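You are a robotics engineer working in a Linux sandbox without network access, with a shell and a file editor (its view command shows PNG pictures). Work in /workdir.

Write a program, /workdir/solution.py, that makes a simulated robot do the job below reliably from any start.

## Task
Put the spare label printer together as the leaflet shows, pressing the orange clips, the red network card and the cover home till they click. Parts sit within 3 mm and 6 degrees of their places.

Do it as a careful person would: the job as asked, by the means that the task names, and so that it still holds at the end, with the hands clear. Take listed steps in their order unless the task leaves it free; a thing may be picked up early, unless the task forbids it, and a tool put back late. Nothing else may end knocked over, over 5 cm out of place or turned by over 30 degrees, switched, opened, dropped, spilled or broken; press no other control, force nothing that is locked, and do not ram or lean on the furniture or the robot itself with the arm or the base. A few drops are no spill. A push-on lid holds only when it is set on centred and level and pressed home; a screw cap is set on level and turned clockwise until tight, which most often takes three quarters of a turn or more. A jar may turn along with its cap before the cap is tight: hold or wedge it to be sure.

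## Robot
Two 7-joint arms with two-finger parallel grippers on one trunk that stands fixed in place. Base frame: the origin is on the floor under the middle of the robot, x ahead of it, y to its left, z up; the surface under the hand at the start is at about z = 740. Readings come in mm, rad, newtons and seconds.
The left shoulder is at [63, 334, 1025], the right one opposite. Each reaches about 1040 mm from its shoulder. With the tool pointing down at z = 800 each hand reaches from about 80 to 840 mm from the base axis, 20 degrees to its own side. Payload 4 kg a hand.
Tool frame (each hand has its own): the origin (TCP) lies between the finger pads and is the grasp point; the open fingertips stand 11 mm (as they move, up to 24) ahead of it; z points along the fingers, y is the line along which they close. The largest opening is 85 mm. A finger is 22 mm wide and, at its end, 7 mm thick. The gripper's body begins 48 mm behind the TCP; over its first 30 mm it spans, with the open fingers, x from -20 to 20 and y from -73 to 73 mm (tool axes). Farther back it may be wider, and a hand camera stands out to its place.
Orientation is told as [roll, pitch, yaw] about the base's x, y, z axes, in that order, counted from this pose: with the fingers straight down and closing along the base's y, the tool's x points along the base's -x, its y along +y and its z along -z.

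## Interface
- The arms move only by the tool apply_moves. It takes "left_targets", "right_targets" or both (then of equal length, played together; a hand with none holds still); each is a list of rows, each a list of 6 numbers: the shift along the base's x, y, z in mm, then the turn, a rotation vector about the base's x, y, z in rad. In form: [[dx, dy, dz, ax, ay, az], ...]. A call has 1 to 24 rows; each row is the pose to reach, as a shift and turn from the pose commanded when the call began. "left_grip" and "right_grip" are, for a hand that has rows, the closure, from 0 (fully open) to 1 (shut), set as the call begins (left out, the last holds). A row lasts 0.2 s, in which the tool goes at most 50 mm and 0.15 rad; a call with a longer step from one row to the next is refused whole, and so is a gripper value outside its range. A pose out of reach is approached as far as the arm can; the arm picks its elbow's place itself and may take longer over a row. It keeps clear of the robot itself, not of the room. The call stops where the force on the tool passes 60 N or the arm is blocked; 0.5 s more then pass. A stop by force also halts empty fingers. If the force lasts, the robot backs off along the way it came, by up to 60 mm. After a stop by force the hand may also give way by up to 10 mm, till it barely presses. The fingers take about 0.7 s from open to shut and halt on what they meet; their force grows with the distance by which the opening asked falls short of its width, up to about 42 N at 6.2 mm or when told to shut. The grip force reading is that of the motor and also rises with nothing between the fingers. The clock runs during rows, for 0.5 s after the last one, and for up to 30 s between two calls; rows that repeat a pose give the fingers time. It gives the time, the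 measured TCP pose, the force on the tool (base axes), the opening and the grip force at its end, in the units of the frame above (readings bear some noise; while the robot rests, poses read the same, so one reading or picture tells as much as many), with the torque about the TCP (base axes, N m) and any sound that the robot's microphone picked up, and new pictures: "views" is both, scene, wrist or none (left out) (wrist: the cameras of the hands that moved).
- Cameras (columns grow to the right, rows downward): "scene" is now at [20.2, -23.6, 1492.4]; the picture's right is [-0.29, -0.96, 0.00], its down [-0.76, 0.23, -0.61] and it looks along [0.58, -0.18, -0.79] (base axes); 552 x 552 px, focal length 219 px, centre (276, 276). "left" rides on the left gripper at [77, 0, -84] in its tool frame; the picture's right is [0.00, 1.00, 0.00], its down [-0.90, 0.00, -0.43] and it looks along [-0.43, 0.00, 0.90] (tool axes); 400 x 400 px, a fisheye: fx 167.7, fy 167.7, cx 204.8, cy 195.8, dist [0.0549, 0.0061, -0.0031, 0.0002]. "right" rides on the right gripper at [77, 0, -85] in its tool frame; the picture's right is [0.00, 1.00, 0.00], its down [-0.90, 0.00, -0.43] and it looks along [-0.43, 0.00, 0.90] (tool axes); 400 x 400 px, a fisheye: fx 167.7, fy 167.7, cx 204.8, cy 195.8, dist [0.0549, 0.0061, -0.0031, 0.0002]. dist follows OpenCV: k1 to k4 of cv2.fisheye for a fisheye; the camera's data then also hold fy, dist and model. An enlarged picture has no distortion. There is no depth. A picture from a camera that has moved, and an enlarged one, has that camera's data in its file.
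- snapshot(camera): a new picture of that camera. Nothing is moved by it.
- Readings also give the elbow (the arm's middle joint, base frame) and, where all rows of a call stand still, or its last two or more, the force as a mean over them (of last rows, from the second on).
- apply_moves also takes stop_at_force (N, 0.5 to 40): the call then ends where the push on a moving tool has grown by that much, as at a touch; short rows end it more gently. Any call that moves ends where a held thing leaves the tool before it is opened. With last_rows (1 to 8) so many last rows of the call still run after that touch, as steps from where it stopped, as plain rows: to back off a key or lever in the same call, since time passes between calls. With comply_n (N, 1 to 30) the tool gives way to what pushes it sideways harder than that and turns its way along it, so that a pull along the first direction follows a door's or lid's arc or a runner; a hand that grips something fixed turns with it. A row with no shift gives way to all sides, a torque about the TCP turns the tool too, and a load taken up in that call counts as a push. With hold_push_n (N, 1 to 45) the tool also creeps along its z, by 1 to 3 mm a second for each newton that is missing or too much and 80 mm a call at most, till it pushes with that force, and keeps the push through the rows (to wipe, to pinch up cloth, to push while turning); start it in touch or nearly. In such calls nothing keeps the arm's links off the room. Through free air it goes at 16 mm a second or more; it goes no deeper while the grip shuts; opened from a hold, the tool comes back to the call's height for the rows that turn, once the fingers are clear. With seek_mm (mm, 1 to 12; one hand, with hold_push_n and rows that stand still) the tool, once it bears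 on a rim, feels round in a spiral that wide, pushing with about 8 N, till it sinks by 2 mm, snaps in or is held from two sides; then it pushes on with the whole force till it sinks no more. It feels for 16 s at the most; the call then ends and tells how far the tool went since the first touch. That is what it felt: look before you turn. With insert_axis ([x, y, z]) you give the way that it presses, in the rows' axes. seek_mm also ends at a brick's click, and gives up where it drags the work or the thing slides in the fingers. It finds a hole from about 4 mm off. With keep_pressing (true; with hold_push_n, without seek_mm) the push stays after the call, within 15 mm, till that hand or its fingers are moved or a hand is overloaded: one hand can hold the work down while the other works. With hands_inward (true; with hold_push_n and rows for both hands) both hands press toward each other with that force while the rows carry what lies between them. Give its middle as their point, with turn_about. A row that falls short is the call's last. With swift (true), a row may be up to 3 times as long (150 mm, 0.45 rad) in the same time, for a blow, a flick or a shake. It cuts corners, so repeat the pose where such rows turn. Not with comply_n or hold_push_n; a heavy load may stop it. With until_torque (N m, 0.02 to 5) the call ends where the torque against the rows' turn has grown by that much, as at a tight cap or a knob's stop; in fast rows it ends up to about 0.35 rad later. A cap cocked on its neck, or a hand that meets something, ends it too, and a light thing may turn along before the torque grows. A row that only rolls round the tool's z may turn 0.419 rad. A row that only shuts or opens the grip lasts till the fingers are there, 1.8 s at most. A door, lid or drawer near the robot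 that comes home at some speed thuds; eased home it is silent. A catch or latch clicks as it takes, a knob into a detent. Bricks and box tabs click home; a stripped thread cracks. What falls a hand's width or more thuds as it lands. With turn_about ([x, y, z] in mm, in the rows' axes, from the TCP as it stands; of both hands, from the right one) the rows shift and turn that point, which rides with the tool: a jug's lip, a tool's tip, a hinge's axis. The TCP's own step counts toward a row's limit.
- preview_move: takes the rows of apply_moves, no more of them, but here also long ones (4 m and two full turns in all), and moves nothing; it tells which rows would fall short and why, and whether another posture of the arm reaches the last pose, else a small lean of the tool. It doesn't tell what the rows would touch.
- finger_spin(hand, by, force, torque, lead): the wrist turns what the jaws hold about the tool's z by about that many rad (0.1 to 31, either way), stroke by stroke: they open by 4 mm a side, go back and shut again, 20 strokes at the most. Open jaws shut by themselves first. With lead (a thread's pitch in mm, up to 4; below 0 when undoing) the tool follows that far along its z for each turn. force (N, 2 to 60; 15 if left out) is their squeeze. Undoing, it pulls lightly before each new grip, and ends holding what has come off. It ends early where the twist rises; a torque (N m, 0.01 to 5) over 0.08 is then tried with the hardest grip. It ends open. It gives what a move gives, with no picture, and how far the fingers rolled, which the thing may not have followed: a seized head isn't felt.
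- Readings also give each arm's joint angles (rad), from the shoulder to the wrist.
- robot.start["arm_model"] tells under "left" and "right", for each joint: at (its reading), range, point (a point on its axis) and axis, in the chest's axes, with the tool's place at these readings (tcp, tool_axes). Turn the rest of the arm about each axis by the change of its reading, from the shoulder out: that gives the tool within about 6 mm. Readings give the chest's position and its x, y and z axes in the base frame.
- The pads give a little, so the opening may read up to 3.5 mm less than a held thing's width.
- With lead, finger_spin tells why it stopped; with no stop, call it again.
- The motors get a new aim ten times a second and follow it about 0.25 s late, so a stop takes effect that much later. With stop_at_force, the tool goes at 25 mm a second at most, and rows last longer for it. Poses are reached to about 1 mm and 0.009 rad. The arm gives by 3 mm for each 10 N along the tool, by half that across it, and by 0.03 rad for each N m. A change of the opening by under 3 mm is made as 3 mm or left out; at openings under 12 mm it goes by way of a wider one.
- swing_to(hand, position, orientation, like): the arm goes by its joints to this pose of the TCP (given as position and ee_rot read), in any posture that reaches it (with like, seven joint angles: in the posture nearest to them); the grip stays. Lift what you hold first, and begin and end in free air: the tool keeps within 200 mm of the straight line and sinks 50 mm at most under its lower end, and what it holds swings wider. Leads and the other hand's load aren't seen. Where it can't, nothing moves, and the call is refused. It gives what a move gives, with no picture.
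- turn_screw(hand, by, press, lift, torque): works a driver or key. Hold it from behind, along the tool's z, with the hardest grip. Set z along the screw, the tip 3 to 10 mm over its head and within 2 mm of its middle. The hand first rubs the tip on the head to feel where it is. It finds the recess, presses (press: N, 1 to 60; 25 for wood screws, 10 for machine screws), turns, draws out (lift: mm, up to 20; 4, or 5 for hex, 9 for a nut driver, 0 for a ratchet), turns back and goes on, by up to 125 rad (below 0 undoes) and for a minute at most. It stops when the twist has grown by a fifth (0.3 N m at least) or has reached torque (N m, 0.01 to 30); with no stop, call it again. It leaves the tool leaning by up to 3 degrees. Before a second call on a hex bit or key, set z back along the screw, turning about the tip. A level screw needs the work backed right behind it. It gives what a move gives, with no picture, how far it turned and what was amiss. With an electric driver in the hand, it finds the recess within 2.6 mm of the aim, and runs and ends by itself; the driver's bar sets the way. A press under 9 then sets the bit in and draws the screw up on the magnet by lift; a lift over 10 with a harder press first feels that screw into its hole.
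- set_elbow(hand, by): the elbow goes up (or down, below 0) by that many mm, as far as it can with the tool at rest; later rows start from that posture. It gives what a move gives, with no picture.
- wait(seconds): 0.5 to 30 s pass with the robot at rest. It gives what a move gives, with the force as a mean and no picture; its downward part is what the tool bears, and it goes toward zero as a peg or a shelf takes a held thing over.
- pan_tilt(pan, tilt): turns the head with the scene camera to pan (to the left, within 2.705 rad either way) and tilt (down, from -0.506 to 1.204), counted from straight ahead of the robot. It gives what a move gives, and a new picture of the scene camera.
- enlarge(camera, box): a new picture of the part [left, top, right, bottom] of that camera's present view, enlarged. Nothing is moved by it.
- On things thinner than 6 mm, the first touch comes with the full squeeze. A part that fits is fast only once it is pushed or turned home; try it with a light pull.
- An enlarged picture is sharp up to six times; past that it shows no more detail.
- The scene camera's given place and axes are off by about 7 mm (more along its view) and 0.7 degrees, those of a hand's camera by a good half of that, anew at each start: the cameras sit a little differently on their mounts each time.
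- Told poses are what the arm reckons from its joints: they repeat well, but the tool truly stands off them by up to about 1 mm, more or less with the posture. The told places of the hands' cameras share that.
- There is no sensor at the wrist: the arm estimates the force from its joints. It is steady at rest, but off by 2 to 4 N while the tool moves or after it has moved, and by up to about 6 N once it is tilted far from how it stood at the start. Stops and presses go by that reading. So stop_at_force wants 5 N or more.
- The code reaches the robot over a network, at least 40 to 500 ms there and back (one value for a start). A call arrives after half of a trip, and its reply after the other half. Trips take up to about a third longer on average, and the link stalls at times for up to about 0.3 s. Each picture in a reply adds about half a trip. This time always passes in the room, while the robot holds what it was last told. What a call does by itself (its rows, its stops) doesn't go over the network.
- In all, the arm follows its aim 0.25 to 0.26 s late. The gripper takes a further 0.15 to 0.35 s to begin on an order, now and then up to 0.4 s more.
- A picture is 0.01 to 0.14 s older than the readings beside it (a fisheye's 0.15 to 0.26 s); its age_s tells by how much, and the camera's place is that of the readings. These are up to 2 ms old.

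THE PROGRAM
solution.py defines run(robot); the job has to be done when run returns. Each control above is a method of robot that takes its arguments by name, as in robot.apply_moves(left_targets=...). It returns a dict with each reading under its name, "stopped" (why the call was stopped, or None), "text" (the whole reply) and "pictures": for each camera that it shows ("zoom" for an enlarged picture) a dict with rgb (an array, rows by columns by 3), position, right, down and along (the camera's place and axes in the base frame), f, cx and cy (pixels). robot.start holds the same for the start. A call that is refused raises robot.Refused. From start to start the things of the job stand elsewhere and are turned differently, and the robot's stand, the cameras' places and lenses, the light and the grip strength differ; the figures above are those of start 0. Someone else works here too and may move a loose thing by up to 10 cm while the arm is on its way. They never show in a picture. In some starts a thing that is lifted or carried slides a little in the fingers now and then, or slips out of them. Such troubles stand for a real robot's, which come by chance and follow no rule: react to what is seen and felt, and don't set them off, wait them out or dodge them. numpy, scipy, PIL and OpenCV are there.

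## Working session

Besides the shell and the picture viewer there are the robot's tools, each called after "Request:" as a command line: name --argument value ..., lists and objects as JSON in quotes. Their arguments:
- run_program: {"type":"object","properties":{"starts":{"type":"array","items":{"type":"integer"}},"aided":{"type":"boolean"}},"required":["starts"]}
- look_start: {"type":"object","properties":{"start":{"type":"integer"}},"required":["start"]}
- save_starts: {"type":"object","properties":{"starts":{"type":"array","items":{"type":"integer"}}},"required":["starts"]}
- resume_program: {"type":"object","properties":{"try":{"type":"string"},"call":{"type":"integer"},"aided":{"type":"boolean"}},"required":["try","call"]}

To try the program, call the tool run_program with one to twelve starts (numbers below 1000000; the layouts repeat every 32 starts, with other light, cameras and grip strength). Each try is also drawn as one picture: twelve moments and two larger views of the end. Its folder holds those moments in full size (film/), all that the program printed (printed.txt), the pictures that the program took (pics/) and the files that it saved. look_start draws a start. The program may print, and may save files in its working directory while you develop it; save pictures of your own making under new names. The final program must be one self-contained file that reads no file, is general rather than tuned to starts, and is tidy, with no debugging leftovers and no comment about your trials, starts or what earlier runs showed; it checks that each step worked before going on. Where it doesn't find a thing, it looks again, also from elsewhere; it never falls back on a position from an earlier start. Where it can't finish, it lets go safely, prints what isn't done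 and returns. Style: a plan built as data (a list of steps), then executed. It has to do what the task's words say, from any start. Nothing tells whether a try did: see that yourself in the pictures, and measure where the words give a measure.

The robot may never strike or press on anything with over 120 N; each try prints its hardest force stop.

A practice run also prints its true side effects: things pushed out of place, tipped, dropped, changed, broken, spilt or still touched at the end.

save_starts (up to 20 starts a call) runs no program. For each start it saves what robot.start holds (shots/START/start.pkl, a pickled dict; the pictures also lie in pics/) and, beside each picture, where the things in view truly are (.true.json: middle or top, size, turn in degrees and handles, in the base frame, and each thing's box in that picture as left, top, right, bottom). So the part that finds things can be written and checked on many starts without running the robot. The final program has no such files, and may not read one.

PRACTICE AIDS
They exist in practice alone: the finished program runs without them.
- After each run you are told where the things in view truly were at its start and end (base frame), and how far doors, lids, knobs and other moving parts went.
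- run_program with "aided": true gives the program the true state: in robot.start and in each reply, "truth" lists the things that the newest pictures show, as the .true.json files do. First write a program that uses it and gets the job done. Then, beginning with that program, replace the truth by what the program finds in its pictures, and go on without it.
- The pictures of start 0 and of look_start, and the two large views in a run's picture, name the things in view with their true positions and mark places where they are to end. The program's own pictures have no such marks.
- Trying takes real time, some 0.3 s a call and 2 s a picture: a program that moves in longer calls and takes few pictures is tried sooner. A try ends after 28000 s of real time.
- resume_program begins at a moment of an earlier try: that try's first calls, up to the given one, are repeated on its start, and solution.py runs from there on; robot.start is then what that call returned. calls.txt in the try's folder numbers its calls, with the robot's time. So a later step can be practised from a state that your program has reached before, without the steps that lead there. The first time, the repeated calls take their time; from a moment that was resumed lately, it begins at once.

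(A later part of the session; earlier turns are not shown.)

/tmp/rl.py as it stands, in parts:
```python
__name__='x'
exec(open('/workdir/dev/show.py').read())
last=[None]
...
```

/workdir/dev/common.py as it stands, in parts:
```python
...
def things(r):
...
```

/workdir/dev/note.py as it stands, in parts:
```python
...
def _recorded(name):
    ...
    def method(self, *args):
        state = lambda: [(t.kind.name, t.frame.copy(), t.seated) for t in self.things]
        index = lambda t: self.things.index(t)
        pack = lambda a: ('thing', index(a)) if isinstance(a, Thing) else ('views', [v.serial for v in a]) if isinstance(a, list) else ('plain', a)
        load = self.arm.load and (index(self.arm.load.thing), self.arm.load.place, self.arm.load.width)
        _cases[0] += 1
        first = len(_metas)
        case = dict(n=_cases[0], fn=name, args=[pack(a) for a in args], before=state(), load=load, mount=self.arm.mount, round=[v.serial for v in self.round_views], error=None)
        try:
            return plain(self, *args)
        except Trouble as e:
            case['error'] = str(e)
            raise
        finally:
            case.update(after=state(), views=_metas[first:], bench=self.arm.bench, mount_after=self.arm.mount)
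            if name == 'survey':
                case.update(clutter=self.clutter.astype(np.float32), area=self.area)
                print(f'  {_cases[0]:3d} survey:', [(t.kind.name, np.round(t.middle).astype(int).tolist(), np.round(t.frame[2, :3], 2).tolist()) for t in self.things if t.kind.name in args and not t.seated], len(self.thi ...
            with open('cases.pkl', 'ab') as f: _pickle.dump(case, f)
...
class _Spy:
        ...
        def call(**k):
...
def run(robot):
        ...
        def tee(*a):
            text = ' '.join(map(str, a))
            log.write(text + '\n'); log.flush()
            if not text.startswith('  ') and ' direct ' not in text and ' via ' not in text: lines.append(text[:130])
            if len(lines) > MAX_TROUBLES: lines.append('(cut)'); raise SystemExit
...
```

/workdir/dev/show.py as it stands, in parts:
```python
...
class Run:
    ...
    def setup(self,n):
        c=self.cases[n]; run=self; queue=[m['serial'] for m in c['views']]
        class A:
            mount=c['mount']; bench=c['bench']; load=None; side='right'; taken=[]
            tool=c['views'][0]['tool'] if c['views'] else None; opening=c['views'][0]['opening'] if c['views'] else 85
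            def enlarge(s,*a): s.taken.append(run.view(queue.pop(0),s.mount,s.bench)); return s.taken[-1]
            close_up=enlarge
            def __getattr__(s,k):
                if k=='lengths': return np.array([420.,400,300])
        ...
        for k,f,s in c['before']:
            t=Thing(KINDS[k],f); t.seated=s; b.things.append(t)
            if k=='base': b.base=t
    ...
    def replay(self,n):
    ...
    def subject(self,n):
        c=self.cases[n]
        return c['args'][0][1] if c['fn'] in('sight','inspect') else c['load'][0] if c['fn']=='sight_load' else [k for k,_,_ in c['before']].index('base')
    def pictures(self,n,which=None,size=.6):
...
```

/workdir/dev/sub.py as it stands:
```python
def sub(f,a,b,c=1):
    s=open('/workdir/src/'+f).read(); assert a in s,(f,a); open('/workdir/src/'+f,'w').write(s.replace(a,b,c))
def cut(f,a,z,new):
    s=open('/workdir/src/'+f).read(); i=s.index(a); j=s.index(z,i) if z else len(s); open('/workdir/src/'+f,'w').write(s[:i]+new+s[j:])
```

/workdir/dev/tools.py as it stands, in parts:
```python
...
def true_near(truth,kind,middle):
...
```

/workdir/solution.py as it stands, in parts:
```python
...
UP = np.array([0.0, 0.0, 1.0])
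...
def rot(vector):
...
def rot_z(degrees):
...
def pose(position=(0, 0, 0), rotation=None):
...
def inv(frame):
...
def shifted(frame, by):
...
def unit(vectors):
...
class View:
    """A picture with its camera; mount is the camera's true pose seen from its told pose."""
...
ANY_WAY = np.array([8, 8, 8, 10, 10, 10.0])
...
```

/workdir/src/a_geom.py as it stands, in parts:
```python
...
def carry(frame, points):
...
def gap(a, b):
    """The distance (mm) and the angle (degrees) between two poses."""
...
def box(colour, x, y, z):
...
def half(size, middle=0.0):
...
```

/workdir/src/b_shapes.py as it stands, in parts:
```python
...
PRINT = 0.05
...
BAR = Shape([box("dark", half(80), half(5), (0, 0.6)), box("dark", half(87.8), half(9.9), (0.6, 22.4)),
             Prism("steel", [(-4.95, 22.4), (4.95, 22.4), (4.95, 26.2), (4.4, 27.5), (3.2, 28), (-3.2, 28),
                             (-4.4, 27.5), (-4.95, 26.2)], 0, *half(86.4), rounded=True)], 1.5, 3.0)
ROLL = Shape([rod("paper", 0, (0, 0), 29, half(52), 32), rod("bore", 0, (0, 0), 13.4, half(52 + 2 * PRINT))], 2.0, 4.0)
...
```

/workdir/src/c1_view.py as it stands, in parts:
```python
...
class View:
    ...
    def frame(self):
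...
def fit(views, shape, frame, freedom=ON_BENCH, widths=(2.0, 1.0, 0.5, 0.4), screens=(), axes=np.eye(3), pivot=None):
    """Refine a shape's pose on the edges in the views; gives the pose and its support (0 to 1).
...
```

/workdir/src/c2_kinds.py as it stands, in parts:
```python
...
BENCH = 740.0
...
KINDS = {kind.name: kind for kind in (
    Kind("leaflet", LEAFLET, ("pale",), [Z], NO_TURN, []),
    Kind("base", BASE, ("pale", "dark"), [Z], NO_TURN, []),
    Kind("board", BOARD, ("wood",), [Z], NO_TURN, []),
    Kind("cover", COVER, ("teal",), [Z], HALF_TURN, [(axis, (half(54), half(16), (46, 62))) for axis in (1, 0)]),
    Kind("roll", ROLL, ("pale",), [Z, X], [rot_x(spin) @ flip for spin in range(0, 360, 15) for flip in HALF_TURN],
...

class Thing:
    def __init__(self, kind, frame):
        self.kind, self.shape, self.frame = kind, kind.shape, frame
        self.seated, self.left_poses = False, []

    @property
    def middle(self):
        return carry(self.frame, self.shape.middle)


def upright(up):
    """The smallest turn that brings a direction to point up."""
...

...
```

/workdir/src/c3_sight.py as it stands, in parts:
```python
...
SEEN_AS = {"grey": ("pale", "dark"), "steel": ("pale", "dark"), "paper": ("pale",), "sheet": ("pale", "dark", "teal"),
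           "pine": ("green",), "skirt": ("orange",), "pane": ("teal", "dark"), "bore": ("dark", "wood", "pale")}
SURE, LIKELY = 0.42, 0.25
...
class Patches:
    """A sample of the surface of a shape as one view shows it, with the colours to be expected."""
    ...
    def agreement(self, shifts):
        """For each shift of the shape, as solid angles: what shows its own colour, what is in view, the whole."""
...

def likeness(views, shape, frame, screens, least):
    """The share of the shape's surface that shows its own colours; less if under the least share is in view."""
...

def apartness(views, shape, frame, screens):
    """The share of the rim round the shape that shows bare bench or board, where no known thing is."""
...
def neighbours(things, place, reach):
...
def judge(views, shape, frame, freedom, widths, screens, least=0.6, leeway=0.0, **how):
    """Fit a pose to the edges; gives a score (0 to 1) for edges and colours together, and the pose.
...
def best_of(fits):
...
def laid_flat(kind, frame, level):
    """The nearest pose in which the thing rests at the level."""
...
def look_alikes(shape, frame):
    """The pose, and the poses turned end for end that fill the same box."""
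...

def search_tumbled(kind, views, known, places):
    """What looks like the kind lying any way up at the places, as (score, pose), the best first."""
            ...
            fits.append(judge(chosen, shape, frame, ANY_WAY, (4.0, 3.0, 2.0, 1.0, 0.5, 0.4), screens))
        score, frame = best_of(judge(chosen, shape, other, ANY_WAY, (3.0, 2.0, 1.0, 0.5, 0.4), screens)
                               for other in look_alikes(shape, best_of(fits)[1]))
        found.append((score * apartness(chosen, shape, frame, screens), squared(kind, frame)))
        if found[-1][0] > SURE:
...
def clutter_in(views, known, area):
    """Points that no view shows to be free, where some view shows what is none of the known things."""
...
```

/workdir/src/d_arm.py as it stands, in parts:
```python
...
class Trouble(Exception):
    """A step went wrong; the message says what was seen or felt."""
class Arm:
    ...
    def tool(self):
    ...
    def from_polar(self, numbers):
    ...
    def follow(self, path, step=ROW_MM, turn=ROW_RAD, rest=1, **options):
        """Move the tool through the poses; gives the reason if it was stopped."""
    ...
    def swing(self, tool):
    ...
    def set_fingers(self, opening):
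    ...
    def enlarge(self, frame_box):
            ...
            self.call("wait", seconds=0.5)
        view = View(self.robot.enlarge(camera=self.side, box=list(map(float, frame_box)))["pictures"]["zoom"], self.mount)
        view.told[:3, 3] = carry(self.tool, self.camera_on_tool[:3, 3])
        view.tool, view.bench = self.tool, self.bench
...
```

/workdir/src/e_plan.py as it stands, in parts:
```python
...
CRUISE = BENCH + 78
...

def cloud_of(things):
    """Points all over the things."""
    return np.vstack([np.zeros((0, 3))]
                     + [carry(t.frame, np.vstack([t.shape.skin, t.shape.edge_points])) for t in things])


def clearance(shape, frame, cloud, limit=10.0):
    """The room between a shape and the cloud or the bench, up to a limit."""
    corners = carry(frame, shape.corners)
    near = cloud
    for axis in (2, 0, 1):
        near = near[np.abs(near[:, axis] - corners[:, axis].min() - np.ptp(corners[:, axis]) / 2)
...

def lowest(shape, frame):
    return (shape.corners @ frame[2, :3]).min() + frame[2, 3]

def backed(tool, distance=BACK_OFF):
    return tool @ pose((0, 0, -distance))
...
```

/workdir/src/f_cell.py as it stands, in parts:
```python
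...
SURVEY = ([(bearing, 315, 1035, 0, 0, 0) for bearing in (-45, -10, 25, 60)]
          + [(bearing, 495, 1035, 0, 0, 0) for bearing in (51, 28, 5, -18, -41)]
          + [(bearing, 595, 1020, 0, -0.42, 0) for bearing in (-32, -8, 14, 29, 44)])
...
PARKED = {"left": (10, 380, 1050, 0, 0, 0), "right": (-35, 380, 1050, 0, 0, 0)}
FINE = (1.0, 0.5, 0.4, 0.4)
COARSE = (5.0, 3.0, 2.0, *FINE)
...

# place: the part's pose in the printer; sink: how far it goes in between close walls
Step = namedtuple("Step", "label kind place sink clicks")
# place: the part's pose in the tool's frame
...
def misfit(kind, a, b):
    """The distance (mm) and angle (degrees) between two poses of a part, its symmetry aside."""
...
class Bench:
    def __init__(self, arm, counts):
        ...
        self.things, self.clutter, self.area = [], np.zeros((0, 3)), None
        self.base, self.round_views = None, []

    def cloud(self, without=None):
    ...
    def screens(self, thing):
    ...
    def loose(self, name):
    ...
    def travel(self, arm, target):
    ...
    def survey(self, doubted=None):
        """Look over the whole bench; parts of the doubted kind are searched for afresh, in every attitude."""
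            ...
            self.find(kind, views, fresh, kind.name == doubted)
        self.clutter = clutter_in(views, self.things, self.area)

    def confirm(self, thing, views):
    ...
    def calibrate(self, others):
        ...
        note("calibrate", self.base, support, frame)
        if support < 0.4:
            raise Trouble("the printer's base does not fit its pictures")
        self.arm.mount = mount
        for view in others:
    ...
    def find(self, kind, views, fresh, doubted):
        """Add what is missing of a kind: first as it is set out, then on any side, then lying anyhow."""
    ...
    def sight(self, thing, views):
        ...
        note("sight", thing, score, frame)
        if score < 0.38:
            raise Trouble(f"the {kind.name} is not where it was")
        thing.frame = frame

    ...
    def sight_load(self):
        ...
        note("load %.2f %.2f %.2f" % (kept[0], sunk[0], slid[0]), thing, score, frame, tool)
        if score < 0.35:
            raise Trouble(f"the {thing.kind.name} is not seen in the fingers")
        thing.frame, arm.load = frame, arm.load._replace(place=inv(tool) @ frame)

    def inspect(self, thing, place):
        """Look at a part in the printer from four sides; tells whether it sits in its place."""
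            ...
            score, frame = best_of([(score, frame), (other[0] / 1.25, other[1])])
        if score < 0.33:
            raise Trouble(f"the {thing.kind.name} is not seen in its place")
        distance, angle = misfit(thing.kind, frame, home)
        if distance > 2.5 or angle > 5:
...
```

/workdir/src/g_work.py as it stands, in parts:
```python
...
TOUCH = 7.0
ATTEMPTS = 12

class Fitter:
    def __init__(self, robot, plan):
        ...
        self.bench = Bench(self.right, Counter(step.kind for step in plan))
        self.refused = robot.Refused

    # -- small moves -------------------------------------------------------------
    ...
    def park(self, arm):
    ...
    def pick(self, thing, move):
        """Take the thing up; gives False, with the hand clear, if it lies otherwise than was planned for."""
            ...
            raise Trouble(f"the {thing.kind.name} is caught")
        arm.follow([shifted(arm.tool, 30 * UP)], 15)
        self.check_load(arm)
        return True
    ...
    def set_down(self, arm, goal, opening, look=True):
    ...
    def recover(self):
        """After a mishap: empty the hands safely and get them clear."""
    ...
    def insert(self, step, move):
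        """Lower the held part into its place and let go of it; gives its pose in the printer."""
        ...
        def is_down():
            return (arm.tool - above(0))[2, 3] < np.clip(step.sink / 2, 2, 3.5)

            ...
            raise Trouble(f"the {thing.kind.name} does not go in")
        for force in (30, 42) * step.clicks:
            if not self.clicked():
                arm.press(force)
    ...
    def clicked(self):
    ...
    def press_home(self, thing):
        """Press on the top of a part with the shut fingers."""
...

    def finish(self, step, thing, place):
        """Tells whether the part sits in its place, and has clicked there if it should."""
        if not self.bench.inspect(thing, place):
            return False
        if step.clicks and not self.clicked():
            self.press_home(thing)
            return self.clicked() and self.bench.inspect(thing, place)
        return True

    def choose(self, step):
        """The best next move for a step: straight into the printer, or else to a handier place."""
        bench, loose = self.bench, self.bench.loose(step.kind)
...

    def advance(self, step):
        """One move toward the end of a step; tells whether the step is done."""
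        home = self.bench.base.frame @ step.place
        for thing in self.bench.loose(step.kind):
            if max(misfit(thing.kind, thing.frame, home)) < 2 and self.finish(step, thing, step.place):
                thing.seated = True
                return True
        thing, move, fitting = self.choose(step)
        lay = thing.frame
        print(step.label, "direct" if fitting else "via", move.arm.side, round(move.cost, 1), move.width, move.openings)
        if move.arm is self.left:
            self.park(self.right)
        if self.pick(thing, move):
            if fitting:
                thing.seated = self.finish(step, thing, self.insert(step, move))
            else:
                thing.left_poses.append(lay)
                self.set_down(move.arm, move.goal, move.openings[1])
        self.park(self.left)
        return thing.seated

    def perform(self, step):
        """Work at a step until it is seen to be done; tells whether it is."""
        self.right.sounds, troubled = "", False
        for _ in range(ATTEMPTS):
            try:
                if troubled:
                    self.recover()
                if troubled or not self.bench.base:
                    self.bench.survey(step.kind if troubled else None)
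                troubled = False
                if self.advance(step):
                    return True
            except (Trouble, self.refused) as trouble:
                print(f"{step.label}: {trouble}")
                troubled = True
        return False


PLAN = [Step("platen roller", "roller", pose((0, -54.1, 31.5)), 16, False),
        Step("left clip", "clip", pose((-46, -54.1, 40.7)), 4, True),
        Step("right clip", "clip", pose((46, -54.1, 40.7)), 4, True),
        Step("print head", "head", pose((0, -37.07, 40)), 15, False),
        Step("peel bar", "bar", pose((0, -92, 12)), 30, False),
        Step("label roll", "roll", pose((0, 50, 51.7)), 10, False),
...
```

View /tmp/m.png

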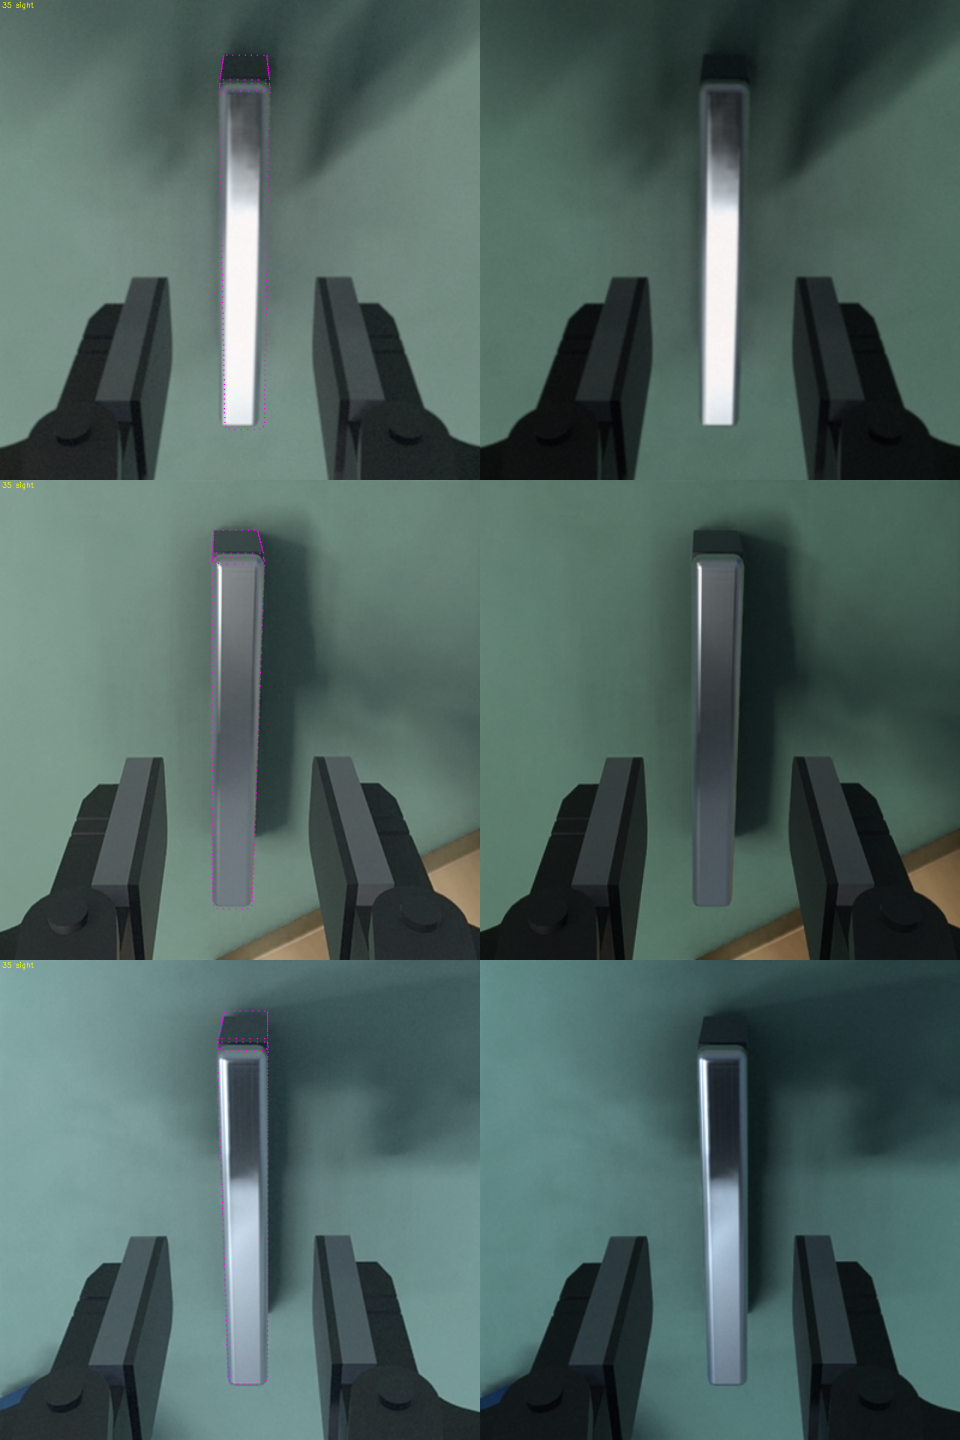

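```bash
cd /workdir; export OMP_NUM_THREADS=1; cat /tmp/rl.py; cat > /tmp/t3.py <<'EOF'
__name__='x'; exec(open('/workdir/dev/show.py').read())
for name in ('019_start0','019_start2','020_start1','020_start3','020_start4','020_start5','020_start6','020_start7'):
    r=Run(name); out=[]
    for n,c in r.cases.items():
        if c['fn'] in('sight','sight_load','inspect') and c['before'][r.subject(n)][0]=='bar':
            got=[]
            def note(what,thing,score,frame,axes=None): got.append((score,frame))
            b,args,res=r.replay(n); sc,fr=got[-1]; t=true_near(b.arm.taken[-1].truth,'bar',carry(fr,BAR.middle))
            e=fr[:3,:3].T@(carry(fr,BAR.middle)-t['centre']) if t else np.full(3,np.nan)
            out.append(f"{c['fn'][-4:]} {sc:.2f} {e[0]:.1f},{e[1]:.1f},{e[2]:.1f}")
    print(name,' | '.join(out))
EOF
python3 /tmp/t3.py; cat > /tmp/ed.py <<'EOF'
exec(open('/workdir/dev/sub.py').read())
sub('b_shapes.py','''(-4.4, 27.5), (-4.95, 26.2)], 0, *half(86.4), rounded=True)], 1.5, 3.0)''','''(-4.4, 27.5), (-4.95, 26.2)], 0, *half(86.4), rounded=True),
             box("shine", half(84), half(6.5), (28, 28 + PRINT))], 1.5, 3.0)''')
sub('c3_sight.py','''"bore": ("dark", "wood", "pale")}''','''"bore": ("dark", "wood", "pale"),
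           "shine": ("pale", "dark")}''')
EOF
python3 /tmp/ed.py; python3 /tmp/t3.py
```

```text
__name__='x'
exec(open('/workdir/dev/show.py').read())
last=[None]
def note(what,thing,score,*a): last[0]=(what,score)
for name in sys.argv[1:]:
  r=Run(name); line=''; frame=place=None; prev=None
  for n,c in r.cases.items():
    if c['fn'] not in('sight','sight_load') or not c['views']: 
        if c['fn'] in('inspect','survey'): frame=None
        continue
    b,args=r.setup(n); t=b.things[r.subject(n)]; m=c['views'][-1]; k=t.kind.name
    if c['fn']=='sight':
        if prev!='sight': print(line); line=f'{n} {k}:'; frame=None
        if frame is not None: t.frame=frame
    else:
        if prev=='sight':
            old=r.cases[n-1]['after'][r.subject(n)][1]; y=b.arm.load.place[1,3]; place=b.arm.load.place@inv(old)@frame; place[1,3]=y
        b.arm.load=b.arm.load._replace(place=place)
    try: getattr(b,c['fn'])(*args)
    except Trouble as e: line+=' !!'
    frame=t.frame; place=b.arm.load and b.arm.load.place; prev=c['fn']
    tr=true_near(m['truth'],k,t.middle)
    e=np.round((t.middle-tr['centre'])@m['tool'][:3,:3],1) if tr else np.zeros(3)
    line+=f" {'S' if prev=='sight' else 'L'}{last[0][1]:.2f}({e[0]},{e[2]})"
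  print(line)
019_start0 ight 0.58 1.4,-0.3,0.0 | ight 0.67 -0.7,-0.7,-9.0 | ight 0.63 -0.7,-0.6,-9.0 | load 0.71 -0.8,-0.3,-1.8 | load 0.81 -0.3,-0.3,-1.8 | ight 0.61 0.4,-0.8,0.0 | ight 0.62 0.5,-0.7,0.0 | load 0.72 0.8,0.5,0.3 | load 0.78 0.4,0.4,0.1 | load 0.81 0.3,0.6,0.4 | pect 0.71 1.1,0.3,-0.2
019_start2 ight 0.52 1.3,-1.6,0.0 | ight 0.56 1.4,-1.7,0.0 | load 0.75 1.5,0.1,0.4 | load 0.77 0.1,0.2,0.7 | load 0.81 0.4,1.1,-0.1 | pect 0.71 -1.3,-0.7,-2.2
020_start1 ight 0.48 -1.0,-1.6,-0.0 | ight 0.55 -0.9,-1.3,-0.0 | load 0.75 -0.5,-0.5,-0.1 | load 0.68 -0.1,0.2,-0.5 | load 0.74 -0.4,0.1,-0.3 | pect 0.69 0.5,-0.8,-1.1
020_start3 ight 0.68 -1.0,1.2,0.0 | ight 0.68 -1.0,1.1,0.0 | load 0.77 -0.2,0.9,0.6 | load 0.69 0.2,0.6,0.5 | load 0.74 -0.2,0.2,0.4 | pect 0.72 1.4,-0.8,-0.8
020_start4 ight 0.49 -0.3,-0.6,0.0 | ight 0.59 -0.6,-0.3,0.0 | load 0.71 0.4,0.2,0.1 | load 0.67 -1.0,-0.3,2.7 | load 0.62 -0.8,0.0,2.2 | pect 0.67 0.3,0.0,-0.4
020_start5 ight 0.39 -1.2,0.7,0.0 | ight 0.39 -1.0,0.6,0.0 | load 0.71 -0.6,0.7,0.2 | load 0.68 -0.7,1.1,0.3 | load 0.66 -0.9,1.0,0.1 | pect 0.62 -0.1,0.3,-1.7
020_start6 ight 0.54 0.1,0.4,0.0 | ight 0.59 0.5,0.9,0.0 | load 0.75 1.0,1.4,0.1 | load 0.76 0.1,1.2,-0.4 | load 0.78 0.3,1.1,0.5 | pect 0.68 0.7,1.0,0.1
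020_start7 ight 0.70 0.5,-0.3,-0.0 | ight 0.70 1.0,-0.3,-0.0 | load 0.71 0.4,-0.1,0.0 | load 0.69 1.0,0.1,-0.4 | load 0.65 0.7,0.4,-0.3 | pect 0.68 0.5,0.3,0.3
019_start0 ight 0.58 1.4,-0.3,0.0 | ight 0.56 -0.8,-0.5,-9.0 | ight 0.53 1.1,-0.5,0.0 | load 0.63 -0.8,-0.3,-1.9 | load 0.78 -0.3,-0.3,-1.7 | ight 0.67 0.4,-0.4,0.0 | ight 0.65 0.5,-0.4,0.0 | load 0.71 0.9,0.4,0.3 | load 0.80 0.5,0.4,0.1 | load 0.82 0.3,0.7,0.4 | pect 0.75 0.4,0.3,-0.6
019_start2 ight 0.63 1.2,-0.6,0.0 | ight 0.60 1.3,-0.6,0.0 | load 0.65 1.5,-0.0,0.4 | load 0.81 0.5,0.3,0.7 | load 0.83 0.8,1.1,-0.1 | pect 0.78 -1.2,-1.0,-2.2
020_start1 ight 0.64 -0.9,-1.1,0.0 | ight 0.67 -0.7,-1.1,0.0 | load 0.74 -0.5,-0.7,-0.1 | load 0.58 -0.1,0.2,-0.5 | load 0.63 -0.4,0.3,-0.3 | pect 0.73 0.3,-0.7,-1.0
020_start3 ight 0.62 -0.7,1.1,0.0 | ight 0.63 -0.7,1.0,0.0 | load 0.75 -0.3,0.8,0.6 | load 0.60 0.0,0.7,0.5 | load 0.63 -0.3,0.2,0.4 | pect 0.75 1.2,-0.7,-0.7
020_start4 ight 0.60 -0.3,-0.4,0.0 | ight 0.66 -0.3,-0.3,0.0 | load 0.72 0.5,0.2,0.1 | load 0.57 -1.3,-0.2,2.7 | load 0.55 -1.1,-0.0,2.2 | pect 0.69 0.2,0.1,-0.2
020_start5 ight 0.48 -1.5,-0.0,0.0 | ight 0.48 -1.7,0.0,0.0 | load 0.63 -0.7,0.6,0.2 | load 0.57 -0.8,1.1,0.3 | load 0.58 -1.1,1.0,0.1 | pect 0.64 -0.4,0.1,-1.8
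020_start6 ight 0.62 0.1,0.8,0.0 | ight 0.56 0.4,0.8,0.0 | load 0.66 1.0,1.4,0.1 | load 0.73 0.1,1.1,-0.4 | load 0.73 0.3,1.0,0.5 | pect 0.69 -0.0,1.1,-0.3
020_start7 ight 0.71 0.3,-0.2,0.0 | ight 0.72 0.4,-0.3,0.0 | load 0.75 0.5,-0.2,0.0 | load 0.69 1.0,-0.1,-0.4 | load 0.71 0.7,0.2,-0.3 | pect 0.70 0.1,0.3,0.0
```

```bash
cd /workdir; export OMP_NUM_THREADS=1; cat > /tmp/t4.py <<'EOF'
__name__='x'; exec(open('/workdir/dev/show.py').read())
import collections
res=collections.defaultdict(list)
for name in sys.argv[1:]:
    r=Run(name)
    for n,c in r.cases.items():
        if c['fn']!='inspect': continue
        b,args,_=r.replay(n); args[0].seated=True; V=b.round_views
        if args[0].kind.name=='cover': continue
        for st in PLAN[:-1]:
            home=b.base.frame@st.place; k=KINDS[st.kind]
            th=[t for t in b.things if t.kind is k and t.seated and gap(t.frame,home)[0]<5]
            t=th[0] if th else Thing(k,home); scr=b.screens(t); home=t.frame
            good,seen,whole=np.sum([Patches(v,k.shape,home,scr,500).agreement(np.zeros((1,3))) for v in V],0)[:,0]
            f,sup=fit(V,k.shape,home,(1,)*6,FINE,scr)
            res[st.label,bool(th)].append((sup,good/seen,seen/whole,sup*(0.4+0.6*good/seen),*misfit(k,f,home)))
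pickle.dump(dict(res),open('/tmp/r_%s.pkl'%sys.argv[1],'wb'))
EOF
(python3 /tmp/t4.py 019_start0 019_start2 020_start1 & python3 /tmp/t4.py 020_start5 020_start6 020_start7; wait); python3 - <<'EOF'
import pickle,numpy as np
a=pickle.load(open('/tmp/r_019_start0.pkl','rb')); b=pickle.load(open('/tmp/r_020_start5.pkl','rb'))
for k in sorted(a):
    x=np.array(a[k]+b[k]); print(k,len(x),' '.join(f'{n} {x[:,i].min():.2f}-{x[:,i].max():.2f}' for i,n in enumerate(['sup','like','seen','score','d','a'])))
EOF
```

```text
('battery', False) 54 sup 0.21-0.40 like 0.42-0.63 seen 0.82-0.88 score 0.15-0.30 d 0.42-4.34 a 0.23-3.78
('battery', True) 6 sup 0.61-0.75 like 0.71-0.88 seen 0.88-0.88 score 0.57-0.70 d 0.52-1.76 a 0.52-3.83
('label roll', False) 30 sup 0.25-0.38 like 0.66-0.77 seen 0.99-1.00 score 0.21-0.30 d 0.77-3.01 a 0.30-3.15
('label roll', True) 30 sup 0.53-0.79 like 0.98-0.99 seen 1.00-1.00 score 0.53-0.78 d 0.18-1.01 a 0.03-3.70
('left clip', False) 6 sup 0.26-0.38 like 0.00-0.00 seen 0.99-1.00 score 0.11-0.15 d 0.51-3.65 a 0.56-3.73
('left clip', True) 54 sup 0.52-0.72 like 0.81-0.95 seen 0.98-1.00 score 0.47-0.64 d 0.15-1.33 a 0.38-2.07
('left guide', False) 36 sup 0.20-0.36 like 0.00-0.01 seen 0.59-0.96 score 0.08-0.15 d 0.96-3.63 a 0.34-2.90
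('left guide', True) 24 sup 0.66-0.82 like 0.97-0.99 seen 0.59-0.62 score 0.65-0.81 d 0.37-1.31 a 0.10-0.93
('network card', False) 48 sup 0.26-0.42 like 0.00-0.01 seen 0.84-0.90 score 0.10-0.17 d 0.59-3.52 a 0.41-2.91
('network card', True) 12 sup 0.68-0.80 like 0.76-0.99 seen 0.90-0.90 score 0.61-0.79 d 0.23-1.36 a 0.32-1.23
('peel bar', False) 24 sup 0.33-0.56 like 0.69-0.74 seen 0.93-0.96 score 0.27-0.47 d 1.25-7.09 a 0.89-6.35
('peel bar', True) 36 sup 0.61-0.81 like 0.96-0.97 seen 0.93-0.96 score 0.60-0.79 d 0.17-3.22 a 0.84-3.15
('platen roller', True) 60 sup 0.54-0.84 like 0.50-0.92 seen 0.12-0.96 score 0.38-0.75 d 0.15-1.69 a 0.04-1.09
('print head', False) 18 sup 0.18-0.24 like 0.52-0.53 seen 0.97-0.97 score 0.13-0.17 d 1.10-3.83 a 0.29-6.04
('print head', True) 42 sup 0.59-0.82 like 0.84-0.88 seen 0.97-0.97 score 0.54-0.74 d 0.16-1.44 a 0.44-2.10
('right clip', False) 12 sup 0.24-0.41 like 0.00-0.00 seen 0.99-1.00 score 0.10-0.17 d 1.69-4.44 a 0.57-1.87
('right clip', True) 48 sup 0.59-0.70 like 0.82-0.95 seen 0.98-1.00 score 0.53-0.68 d 0.27-1.74 a 0.90-1.79
('right guide', False) 42 sup 0.27-0.39 like 0.00-0.02 seen 0.58-0.96 score 0.11-0.15 d 0.37-4.08 a 0.95-4.05
('right guide', True) 18 sup 0.64-0.80 like 0.95-0.99 seen 0.58-0.61 score 0.62-0.79 d 0.25-2.01 a 0.22-0.90
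```

```bash
cd /workdir; python3 --version; cat > /tmp/ed.py <<'EOF'
exec(open('/workdir/dev/sub.py').read())
# --- support of tumbled finds
sub('c3_sight.py','def search_tumbled(','''def plausibility(kind, frame, known):
    """Less than 1 for a pose that reaches into other things, or that nothing holds up."""
    above = lowest(kind.shape, frame) - BENCH
    apart = kind.shape.distance(carry(inv(frame), cloud_of(neighbours(known, frame[:3, 3], 150)))).min(initial=99)
    at_rest = above < 3 and gap(frame, laid_flat(kind, frame, BENCH))[1] < 12
    return 1.0 if min(above, apart) > -3 and (at_rest or apart < 4) else 0.55


def search_tumbled(''')
sub('c3_sight.py','def search_tumbled(kind, views, known, places):','def search_tumbled(kind, views, known, places):')
sub('c3_sight.py','''        score, frame = best_of(judge(chosen, shape, other, ANY_WAY, (3.0, 2.0, 1.0, 0.5, 0.4), screens)
                               for other in look_alikes(shape, best_of(fits)[1]))
''','''        fits += [judge(chosen, shape, other, ANY_WAY, (3.0, 2.0, 1.0, 0.5, 0.4), screens)
                 for other in look_alikes(shape, best_of(fits)[1])]
        score, frame = best_of((score * plausibility(kind, frame, known), frame) for score, frame in fits)
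''')
cut('e_plan.py','def cloud_of','def clearance','')
cut('e_plan.py','def lowest','def backed','')
sub('c2_kinds.py','def upright(up):','''def cloud_of(things):
    """Points all over the things."""
    return np.vstack([np.zeros((0, 3))]
                     + [carry(t.frame, np.vstack([t.shape.skin, t.shape.edge_points])) for t in things])


def lowest(shape, frame):
    return (shape.corners @ frame[2, :3]).min() + frame[2, 3]


def upright(up):''')
sub('c2_kinds.py','''class Thing:
    def __init__(self, kind, frame):''','''class Thing:
    """A thing on the bench; seated is the step that put it into the printer."""

    def __init__(self, kind, frame):''')
sub('c2_kinds.py','self.seated, self.left_poses = False, []','self.seated, self.left_poses = None, []')
# --- sounds
sub('d_arm.py','''    @property
    def force(self):
        return np.array(self.reading.get(self.side + "_mean force", self.reading[self.side + "_wrist_force"]))

''','')
sub('d_arm.py','''        view = View(self.robot.enlarge(camera=self.side, box=list(map(float, frame_box)))["pictures"]["zoom"], self.mount)
''','''        reply = self.robot.enlarge(camera=self.side, box=list(map(float, frame_box)))
        self.sounds += str(reply.get("heard", ""))
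        view = View(reply["pictures"]["zoom"], self.mount)
''')
# --- bench
sub('f_cell.py','''# place: the part's pose in the printer; sink: how far it goes in between close walls
Step = namedtuple("Step", "label kind place sink clicks")''','''# place: the part's pose in the printer; sink: how far it goes in between close walls;
# catch: for a part that clicks home, how far above its place it bears before it is pressed
Step = namedtuple("Step", "label kind place sink catch", defaults=(0,))''')
sub('f_cell.py','''        self.base, self.round_views = None, []
''','''        self.base, self.round_views, self.doubts = None, [], Counter()

    def require(self, score, least, complaint):
        """Complain of a poor fit; where the same doubt keeps coming up, a somewhat poorer one will do."""
        if score < least * (1 - 0.1 * min(self.doubts[complaint], 3)):
            self.doubts[complaint] += 1
            raise Trouble(complaint)
''')
sub('f_cell.py','''        if support < 0.4:
            raise Trouble("the printer's base does not fit its pictures")
''','''        self.require(support, 0.4, "the printer's base does not fit its pictures")
''')
sub('f_cell.py','''        if score < 0.38:
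            raise Trouble(f"the {kind.name} is not where it was")
''','''        self.require(score, 0.38, f"the {kind.name} is not where it was")
''')
sub('f_cell.py','''        if support < 0.4:
            raise Trouble("the printer is not where it was")
''','''        self.require(support, 0.4, "the printer is not where it was")
''',2)
sub('f_cell.py','''        if score < 0.35:
            raise Trouble(f"the {thing.kind.name} is not seen in the fingers")
''','''        self.require(score, 0.35, f"the {thing.kind.name} is not seen in the fingers")
''')
sub('f_cell.py','''        if score < 0.33:
            raise Trouble(f"the {thing.kind.name} is not seen in its place")
''','''        if score < 0.33:
            raise Trouble(f"the {thing.kind.name} is not seen in its place")
''')
sub('f_cell.py','''        self.clutter = clutter_in(views, self.things, self.area)
''','''        for thing in [t for t in self.things if t.seated and self.unseated(t)]:
            print(f"{thing.seated.label}: it has been knocked out of its place")
            self.things.remove(thing)
            self.find(thing.kind, views, fresh, True)
        self.clutter = clutter_in(views, self.things, self.area)

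    def unseated(self, thing):
        """Tells whether a part that lies loose in the printer is seen to have left its place."""
        views, screens = self.round_views, self.screens(thing)
        _, seen, whole = coverage(views, thing.shape, thing.frame, screens)
        if thing.seated.catch or seen < 0.4 * whole:
            return False
        score, _ = judge(views, thing.shape, thing.frame, (0.5,) * 6, FINE, screens, 0.2, 0.4)
        other, frame = judge(views, thing.shape, thing.frame, (3, 3, 5, 5, 5, 3), COARSE, screens, 0.2, 0.4)
        note("audit %.2f" % other, thing, score, frame)
        distance, angle = misfit(thing.kind, frame, thing.frame)
        return score < 0.33 or (other > 1.25 * score and (distance > 2.5 or angle > 5))
''')
cut('c3_sight.py','def likeness(','def apartness','''def coverage(views, shape, frame, screens):
    """Over all the views: how much of the shape shows its own colours, how much is in view, and the whole."""
    return np.sum([Patches(v, shape, frame, screens, 500).agreement(np.zeros((1, 3))) for v in views], 0)[:, 0]


def likeness(views, shape, frame, screens, least):
    """The share of the shape's surface that shows its own colours; less if under the least share is in view."""
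    good, seen, whole = coverage(views, shape, frame, screens)
    return float(good / max(seen, least * whole / len(views), 1e-9))


''')
# --- work
sub('g_work.py','ATTEMPTS = 12','ATTEMPTS = 20')
sub('g_work.py','''        self.refused = robot.Refused
''','''        self.plan, self.mishaps = plan, (Trouble, robot.Refused)
''')
sub('g_work.py','''        arm.follow([shifted(arm.tool, 30 * UP)], 15)
''','''        arm.sounds = ""
        arm.follow([shifted(arm.tool, 30 * UP)], 15)
''')
sub('g_work.py','< np.clip(step.sink / 2, 2, 3.5)','< step.catch + np.clip(step.sink / 2, 2, 3.5)')
sub('g_work.py','for force in (30, 42) * step.clicks:\n            if not self.clicked():','for force in (30, 42):\n            if step.catch and not self.clicked():')
cut('g_work.py','    def finish(','    def choose','''    def finish(self, step, thing, place):
        """Count the part as seated if it is seen in its place, pressed home if it should click."""
        seated = self.bench.inspect(thing, place)
        if seated and step.catch and not self.clicked():
            self.press_home(thing)
            seated = self.bench.inspect(thing, place)
        if seated:
            thing.seated, self.right.sounds = step, ""
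        return seated

''')
cut('g_work.py','    def advance(','PLAN = ','''    def advance(self, step):
        """One move toward the end of a step."""
        home = self.bench.base.frame @ step.place
        for thing in self.bench.loose(step.kind):
            if max(misfit(thing.kind, thing.frame, home)) < 2 and self.finish(step, thing, step.place):
                return
        thing, move, fitting = self.choose(step)
        print(step.label, "direct" if fitting else "via", move.arm.side, round(move.cost, 1), move.width, move.openings)
        lay = thing.frame
        if move.arm is self.left:
            self.park(self.right)
        if self.pick(thing, move):
            if fitting:
                self.finish(step, thing, self.insert(step, move))
            else:
                thing.left_poses.append(lay)
                self.set_down(move.arm, move.goal, move.openings[1])
        self.park(self.left)

    def pending(self):
        return [step for step in self.plan if not any(thing.seated is step for thing in self.bench.things)]

    def work(self):
        """Always work at the first step that isn't seen to be done; after a mishap, look everything over first."""
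        attempts, surveyed, doubted = Counter(), False, None
        while self.pending() and attempts[self.pending()[0].label] < ATTEMPTS:
            step = self.pending()[0]
            try:
                if surveyed:
                    attempts[step.label] += 1
                    self.advance(step)
                else:
                    self.recover()
                    self.bench.survey(doubted)
                    surveyed = True
            except self.mishaps as trouble:
                print(f"{step.label}: {trouble}")
                attempts[step.label] += not surveyed
                surveyed, doubted = False, step.kind


''')
cut('g_work.py','PLAN = ',None,'''PLAN = [Step("platen roller", "roller", pose((0, -54.1, 31.5)), sink=16),
        Step("left clip", "clip", pose((-46, -54.1, 40.7)), sink=4, catch=0.7),
        Step("right clip", "clip", pose((46, -54.1, 40.7)), sink=4, catch=0.7),
        Step("print head", "head", pose((0, -37.07, 40)), sink=15),
        Step("peel bar", "bar", pose((0, -92, 12)), sink=30),
        Step("label roll", "roll", pose((0, 50, 51.7)), sink=10),
        Step("left guide", "guide", pose((-36.5, 50, 12), rot_z(180)), sink=8.2),
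        Step("right guide", "guide", pose((36.5, 50, 12)), sink=8.2),
        Step("network card", "card", pose((-62, 50, 12)), sink=17.2, catch=4.5),
        Step("battery", "battery", pose((62, 50, 12)), sink=23.2),
        Step("cover", "cover", pose((0, 12.5, 43)), sink=7.4, catch=1.3)]


def run(robot):
    fitter = Fitter(robot, PLAN)
    fitter.left.swing(fitter.left.from_polar(PARKED["left"]))
    fitter.right.swing(fitter.right.from_polar(SURVEY[0]))
    fitter.work()
    fitter.recover()
    fitter.park(fitter.right)
    left_over = [step.label for step in fitter.pending()]
    print("Not done: " + ", ".join(left_over) if left_over else "The printer is put together.")
''')
EOF
python3 /tmp/ed.py
sed -i 's/t.frame.copy(), t.seated) for t in self.things\]/t.frame.copy(), t.seated and t.seated.label) for t in self.things]/' dev/note.py
sed -i 's/t=Thing(KINDS\[k\],f); t.seated=s;/t=Thing(KINDS[k],f); t.seated=next((p for p in PLAN if p.label==s),s);/' dev/show.py
cat > dev/drop.py <<'EOF'


# development only: let go of each part once on its way to the printer
MAX_TROUBLES = 40
DROP_KINDS = None
_dropped, _rng = set(), None
_insert0, _travel0 = Fitter.insert, Bench.travel
def _insert(self, step, move):
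    global _rng
    arm = self.right
    _rng = _rng or np.random.default_rng(int(abs(self.bench.base.frame[0, 3]) * 1000) + DROP_SEED)
    if step.label not in _dropped and (DROP_KINDS is None or step.kind in DROP_KINDS):
        _dropped.add(step.label)
        thing = arm.load.thing
        end = shifted(move.goal, (CRUISE + 8 - lowest(thing.shape, move.goal)) * UP) @ inv(arm.load.place)
        way = arm.tool[:3, 3] - end[:3, 3]; way[2] = 0
        back = _rng.uniform(0, 110) if _rng.random() < 0.6 else _rng.uniform(110, max(np.linalg.norm(way), 130))
        spot = shifted(end, unit(way) * back + 6 * UP)
        spot[:3, :3] = rot(_rng.normal(0, 1, 3) * [0.1, 0.1, 0.25] * (0.4 if step.kind == 'cover' else 1)) @ spot[:3, :3]
        self.bench.travel(arm, spot)
        print(f'  DROP {step.label} {back:.0f} mm short')
        d = -unit(way) * 30
        arm.call('apply_moves', right_targets=[[*(d * k), 0, 0, 0] for k in (1, 1.5)], right_grip=float(np.clip(1 - (arm.opening + 10) / 85, 0, 1)))
        arm.load = None
        arm.set_fingers(0)
        raise Trouble('dropped on purpose')
    return _insert0(self, step, move)
Fitter.insert = _insert
DROP_SEED = 0
ATTEMPTS = 10
_work0 = Fitter.work
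def _work(self):
    while self.pending():
        _work0(self)
        if self.pending():
            print('GAVE UP', self.pending()[0].label)
            if not self.bench.base: return
            self.plan = [s for s in self.plan if s is not self.pending()[0]]
Fitter.work = _work
EOF
sed -i "s/if not text.startswith('  ') and ' direct ' not in text and ' via ' not in text: lines.append/if not text.startswith('  ') and ' direct ' not in text and ' via ' not in text and 'on purpose' not in text: lines.append/" dev/note.py
dev/mk.sh dev/note.py dev/drop.py; python3 -m pyflakes solution.py 2>&1 | head
```

```text
Python 3.13.15
python3.13: No module named pyflakes
```

Request:
run_program --starts '[8,9]' --aided true

```text
start 8: the program did not end by itself; ended at 2005 s after 1175 calls; force stops 0; side effects: none; picture: runs/021_start8/film.png
truly, at the start (base frame, mm): spare printer base middle [659.0, -316.0, 767.0], turned -3.0 degrees; platen roller middle [552.0, -95.0, 757.0], turned -4.0 degrees; print head middle [685.0, -14.0, 757.0], turned -99.0 degrees; peel bar middle [462.0, -139.0, 754.0], turned 124.0 degrees; narrow label roll middle [727.0, -109.0, 777.0], turned -4.0 degrees; roll guide middle [294.0, -36.0, 767.0], turned 174.0 degrees; roll guide middle [494.0, 43.0, 767.0], turned -163.0 degrees; battery pack middle [462.0, -315.0, 768.0], turned -12.0 degrees; bearing clip middle [522.0, -436.0, 748.0], turned 144.0 degrees; bearing clip middle [534.0, -343.0, 748.0], turned 173.0 degrees; network card middle [713.0, 111.0, 746.0], turned 26.0 degrees; spare printer cover middle [532.0, -697.0, 771.0], turned 113.0 degrees; thumb nut middle [515.0, 178.0, 748.0], turned 90.0 degrees; thumb nut middle [573.0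, 178.0, 748.0], turned 90.0 degrees; thumb nut middle [515.0, 238.0, 748.0], turned 90.0 degrees
truly, at the end (base frame, mm): spare printer base middle [659.0, -316.0, 767.0], turned -3.0 degrees; platen roller middle [653.0, -370.0, 772.0], turned 87.0 degrees; print head middle [657.0, -353.0, 791.0], turned -3.0 degrees; peel bar middle [643.0, -392.0, 788.0], turned 151.0 degrees; narrow label roll middle [727.0, -109.0, 777.0], turned -4.0 degrees; roll guide middle [294.0, -36.0, 767.0], turned 174.0 degrees; roll guide middle [494.0, 43.0, 767.0], turned -163.0 degrees; battery pack middle [462.0, -315.0, 768.0], turned -12.0 degrees; bearing clip middle [702.0, -372.0, 789.0], turned -3.0 degrees; bearing clip middle [610.0, -368.0, 789.0], turned 178.0 degrees; network card middle [713.0, 111.0, 746.0], turned 26.0 degrees; spare printer cover middle [533.0, -699.0, 771.0], turned 114.0 degrees; thumb nut middle [515.0, 178.0, 748.0], turned 90.0 degrees; thumb nut middle [573.0, 178.0, 748.0], turned 90.0 degrees; thumb nut middle [515.0, 238.0, 748.0], turned 90.0 degrees; thumb nut middle [573.0, 238.0, 748.0], turned 90.0 degrees

start 9: the program ran to its end; ended at 7093 s after 3991 calls; force stops 0; side effects: none; picture: runs/021_start9/film.png
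truly, at the start (base frame, mm): spare printer base middle [579.0, -298.0, 767.0], turned -91.0 degrees; platen roller middle [559.0, -100.0, 757.0], turned 6.0 degrees; print head middle [447.0, -94.0, 751.0], turned 175.0 degrees; peel bar middle [471.0, -14.0, 754.0], turned -34.0 degrees; narrow label roll middle [734.0, -83.0, 777.0], turned 6.0 degrees; roll guide middle [377.0, 115.0, 767.0], turned 72.0 degrees; roll guide middle [889.0, -24.0, 767.0], turned 15.0 degrees; battery pack middle [330.0, -396.0, 768.0], turned 153.0 degrees; bearing clip middle [462.0, -574.0, 748.0], turned -132.0 degrees; bearing clip middle [402.0, -361.0, 748.0], turned 113.0 degrees; network card middle [773.0, 123.0, 746.0], turned -55.0 degrees; spare printer cover middle [619.0, -585.0, 771.0], turned -127.0 degrees; thumb nut middle [515.0, 178.0, 748.0], turned 90.0 degrees; thumb nut middle [573.0, 178.0, 748.0], turned 90.0 degrees; thumb nut middle [515.0, 238.0, 748.0], turned 90.0 degrees; parts board middle [660.0, -92.0, 746.0], turned -84.0 degrees
truly, at the end (base frame, mm): spare printer base middle [579.0, -298.0, 767.0], turned -91.0 degrees; platen roller middle [526.0, -294.0, 772.0], turned -1.0 degrees; print head middle [542.0, -297.0, 791.0], turned -91.0 degrees; peel bar middle [407.0, -317.0, 745.0], turned 43.0 degrees; narrow label roll middle [644.0, -275.0, 792.0], turned 72.0 degrees; roll guide middle [628.0, -361.0, 791.0], turned -89.0 degrees; roll guide middle [628.0, -336.0, 779.0], turned -91.0 degrees; battery pack middle [330.0, -396.0, 768.0], turned 153.0 degrees; bearing clip middle [526.0, -251.0, 789.0], turned -91.0 degrees; bearing clip middle [502.0, -280.0, 760.0], turned 144.0 degrees; network card middle [629.0, -235.0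, 796.0], turned 106.0 degrees; spare printer cover middle [619.0, -585.0, 771.0], turned -127.0 degrees; parts board middle [660.0, -92.0, 746.0], turned -84.0 degrees; leaflet middle [919.0, -320.0, 873.0], turned -90.0 degrees; thumb nut middle [515.0, 238.0, 748.0], turned 90.0 degrees; guide rail middle [640.0, 355.0, 756.0], turned 0.0 degrees
left guide: the guide met something on its way in
left guide: the guide met something on its way in
left guide: the guide met something on its way in
left guide: the guide met something on its way in
left guide: the guide met something on its way in
GAVE UP left guide
network card: the card is not where it was
(cut) [6440 s real, 2027 in calls]
```

```bash
cd /workdir; tail -5 runs/021_start8/printed.txt; cat > dev/log2.sh <<'EOF'
#!/bin/bash
# the course of a run, without the single looks
cut -c1-${2:-170} /workdir/runs/$1/log.txt | awk '
/ round base | base base | calibrate /{ next }
/ load /{ if ($7>0.45) next }
/ sight /{ if ($4>0.5) next }
/ check /{ if ($5>0.5) next }
/ audit /{ if ($5>0.45) next }
/  find /{ if (t) f=$2" "$3$4; next }
/ survey:/{ t=1; sub(/survey:/,"survey " f) }
/on purpose| down |apply_moves.*snap None/{ next }
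{ sub(/ 0.00 d /," d "); gsub(/ +/," "); gsub(/, /,","); gsub(/-0\.0,/,"0,"); gsub(/0\.0,/,"0,"); print }'
EOF
chmod +x dev/log2.sh; dev/log2.sh 021_start8
```

```text
 1 survey [] 14 26464
platen roller direct right 3.8 16.0 (34,26)
 DROP platen roller 185 mm short
 5 survey roller [0.27,0.09,[('roller',[612,-252,785],[-0.49,0,0.87])] 14 20204
platen roller direct right 4.5 16.0 (28,26)
 12 in roller d [0.2,0,1.4] a [0,-0.8,0.1]
left clip direct right 2.4 29.0 (47,39)
 DROP left clip 123 mm short
 ! apply_moves 429.9 thud None
 17 survey clip [0.5,0.47] [('clip',[522,-436,748],[0,0,1.0]),('clip',[527,-351,748],[0,0,1.0])] 14 20276
left clip direct right 2.4 20.0 (38,30)
 24 in clip d [0.5,-0.4,3.9] a [0.4,0.2,-0.3]
 28 in clip d [-0.1,-0.3,0.8] a [0,0,-0.4]
 28 pressed snap clip d [0.2,-0.4,-0.5] a [-0.2,-0.2,-0.2]
right clip direct right 2.3 20.0 (38,30)
 DROP right clip 175 mm short
 33 survey clip [0.6,0.01,[('clip',[418,-413,750],[1.0,0,-0.0])] 14 20410
right clip via right 10.0 29.0 (47,39)
right clip direct right 2.3 20.0 (38,30)
 44 in clip d [0.9,-1.1,0.8] a [0.2,0.1,-0.1]
 44 pressed snap clip d [0.6,-0.8,-0.2] a [0.2,-0.1,0.0]
print head direct right 3.0 16.0 (34,26)
 46 sight head 0.49 d [-1.3,-0.4,0.0] a [0,0,-0.3]
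print head direct right 5.2 16.0 (34,26)
 DROP print head 23 mm short
 51 survey head [0.4,0.14,[('head',[650,-451,756],[0.01,-0.8,-0.6])] 14 19921
print head via right 6.9 60.0 (78,70)
 55 load 0.32 0.32 0.36 head 0.32 d [-0.1,0.2,0.1] a [-0.2,0,-0.2]
print head: the head is not seen in the fingers
 56 survey head [0.66] [('head',[469,-514,751],[0,0,1.0])] 14 20295
print head direct right 2.7 16.0 (34,26)
 63 in head d [0.3,-0.1,1.5] a [-0.6,-0.1,-0.0]
peel bar direct right 2.0 10.0 (28,20)
 DROP peel bar 62 mm short
 68 survey bar [0.17,0.16,[] 13 20421
peel bar: no bar is in view
 69 survey bar [0.26,0.14,[('bar',[256,-509,926],[-0.47,0.81,-0.34])] 14 19737
peel bar via right 18.0 28.0 (46,38)
 70 sight bar 0.37 d [-0.8,-4.4,-9.5] a [0.9,-1.5,0.6]
peel bar: the bar is not where it was
 71 survey bar [0.15,0.14,[] 13 20365
peel bar: no bar is in view
 72 survey bar [0.15,0.14,[] 13 20681
peel bar: no bar is in view
```

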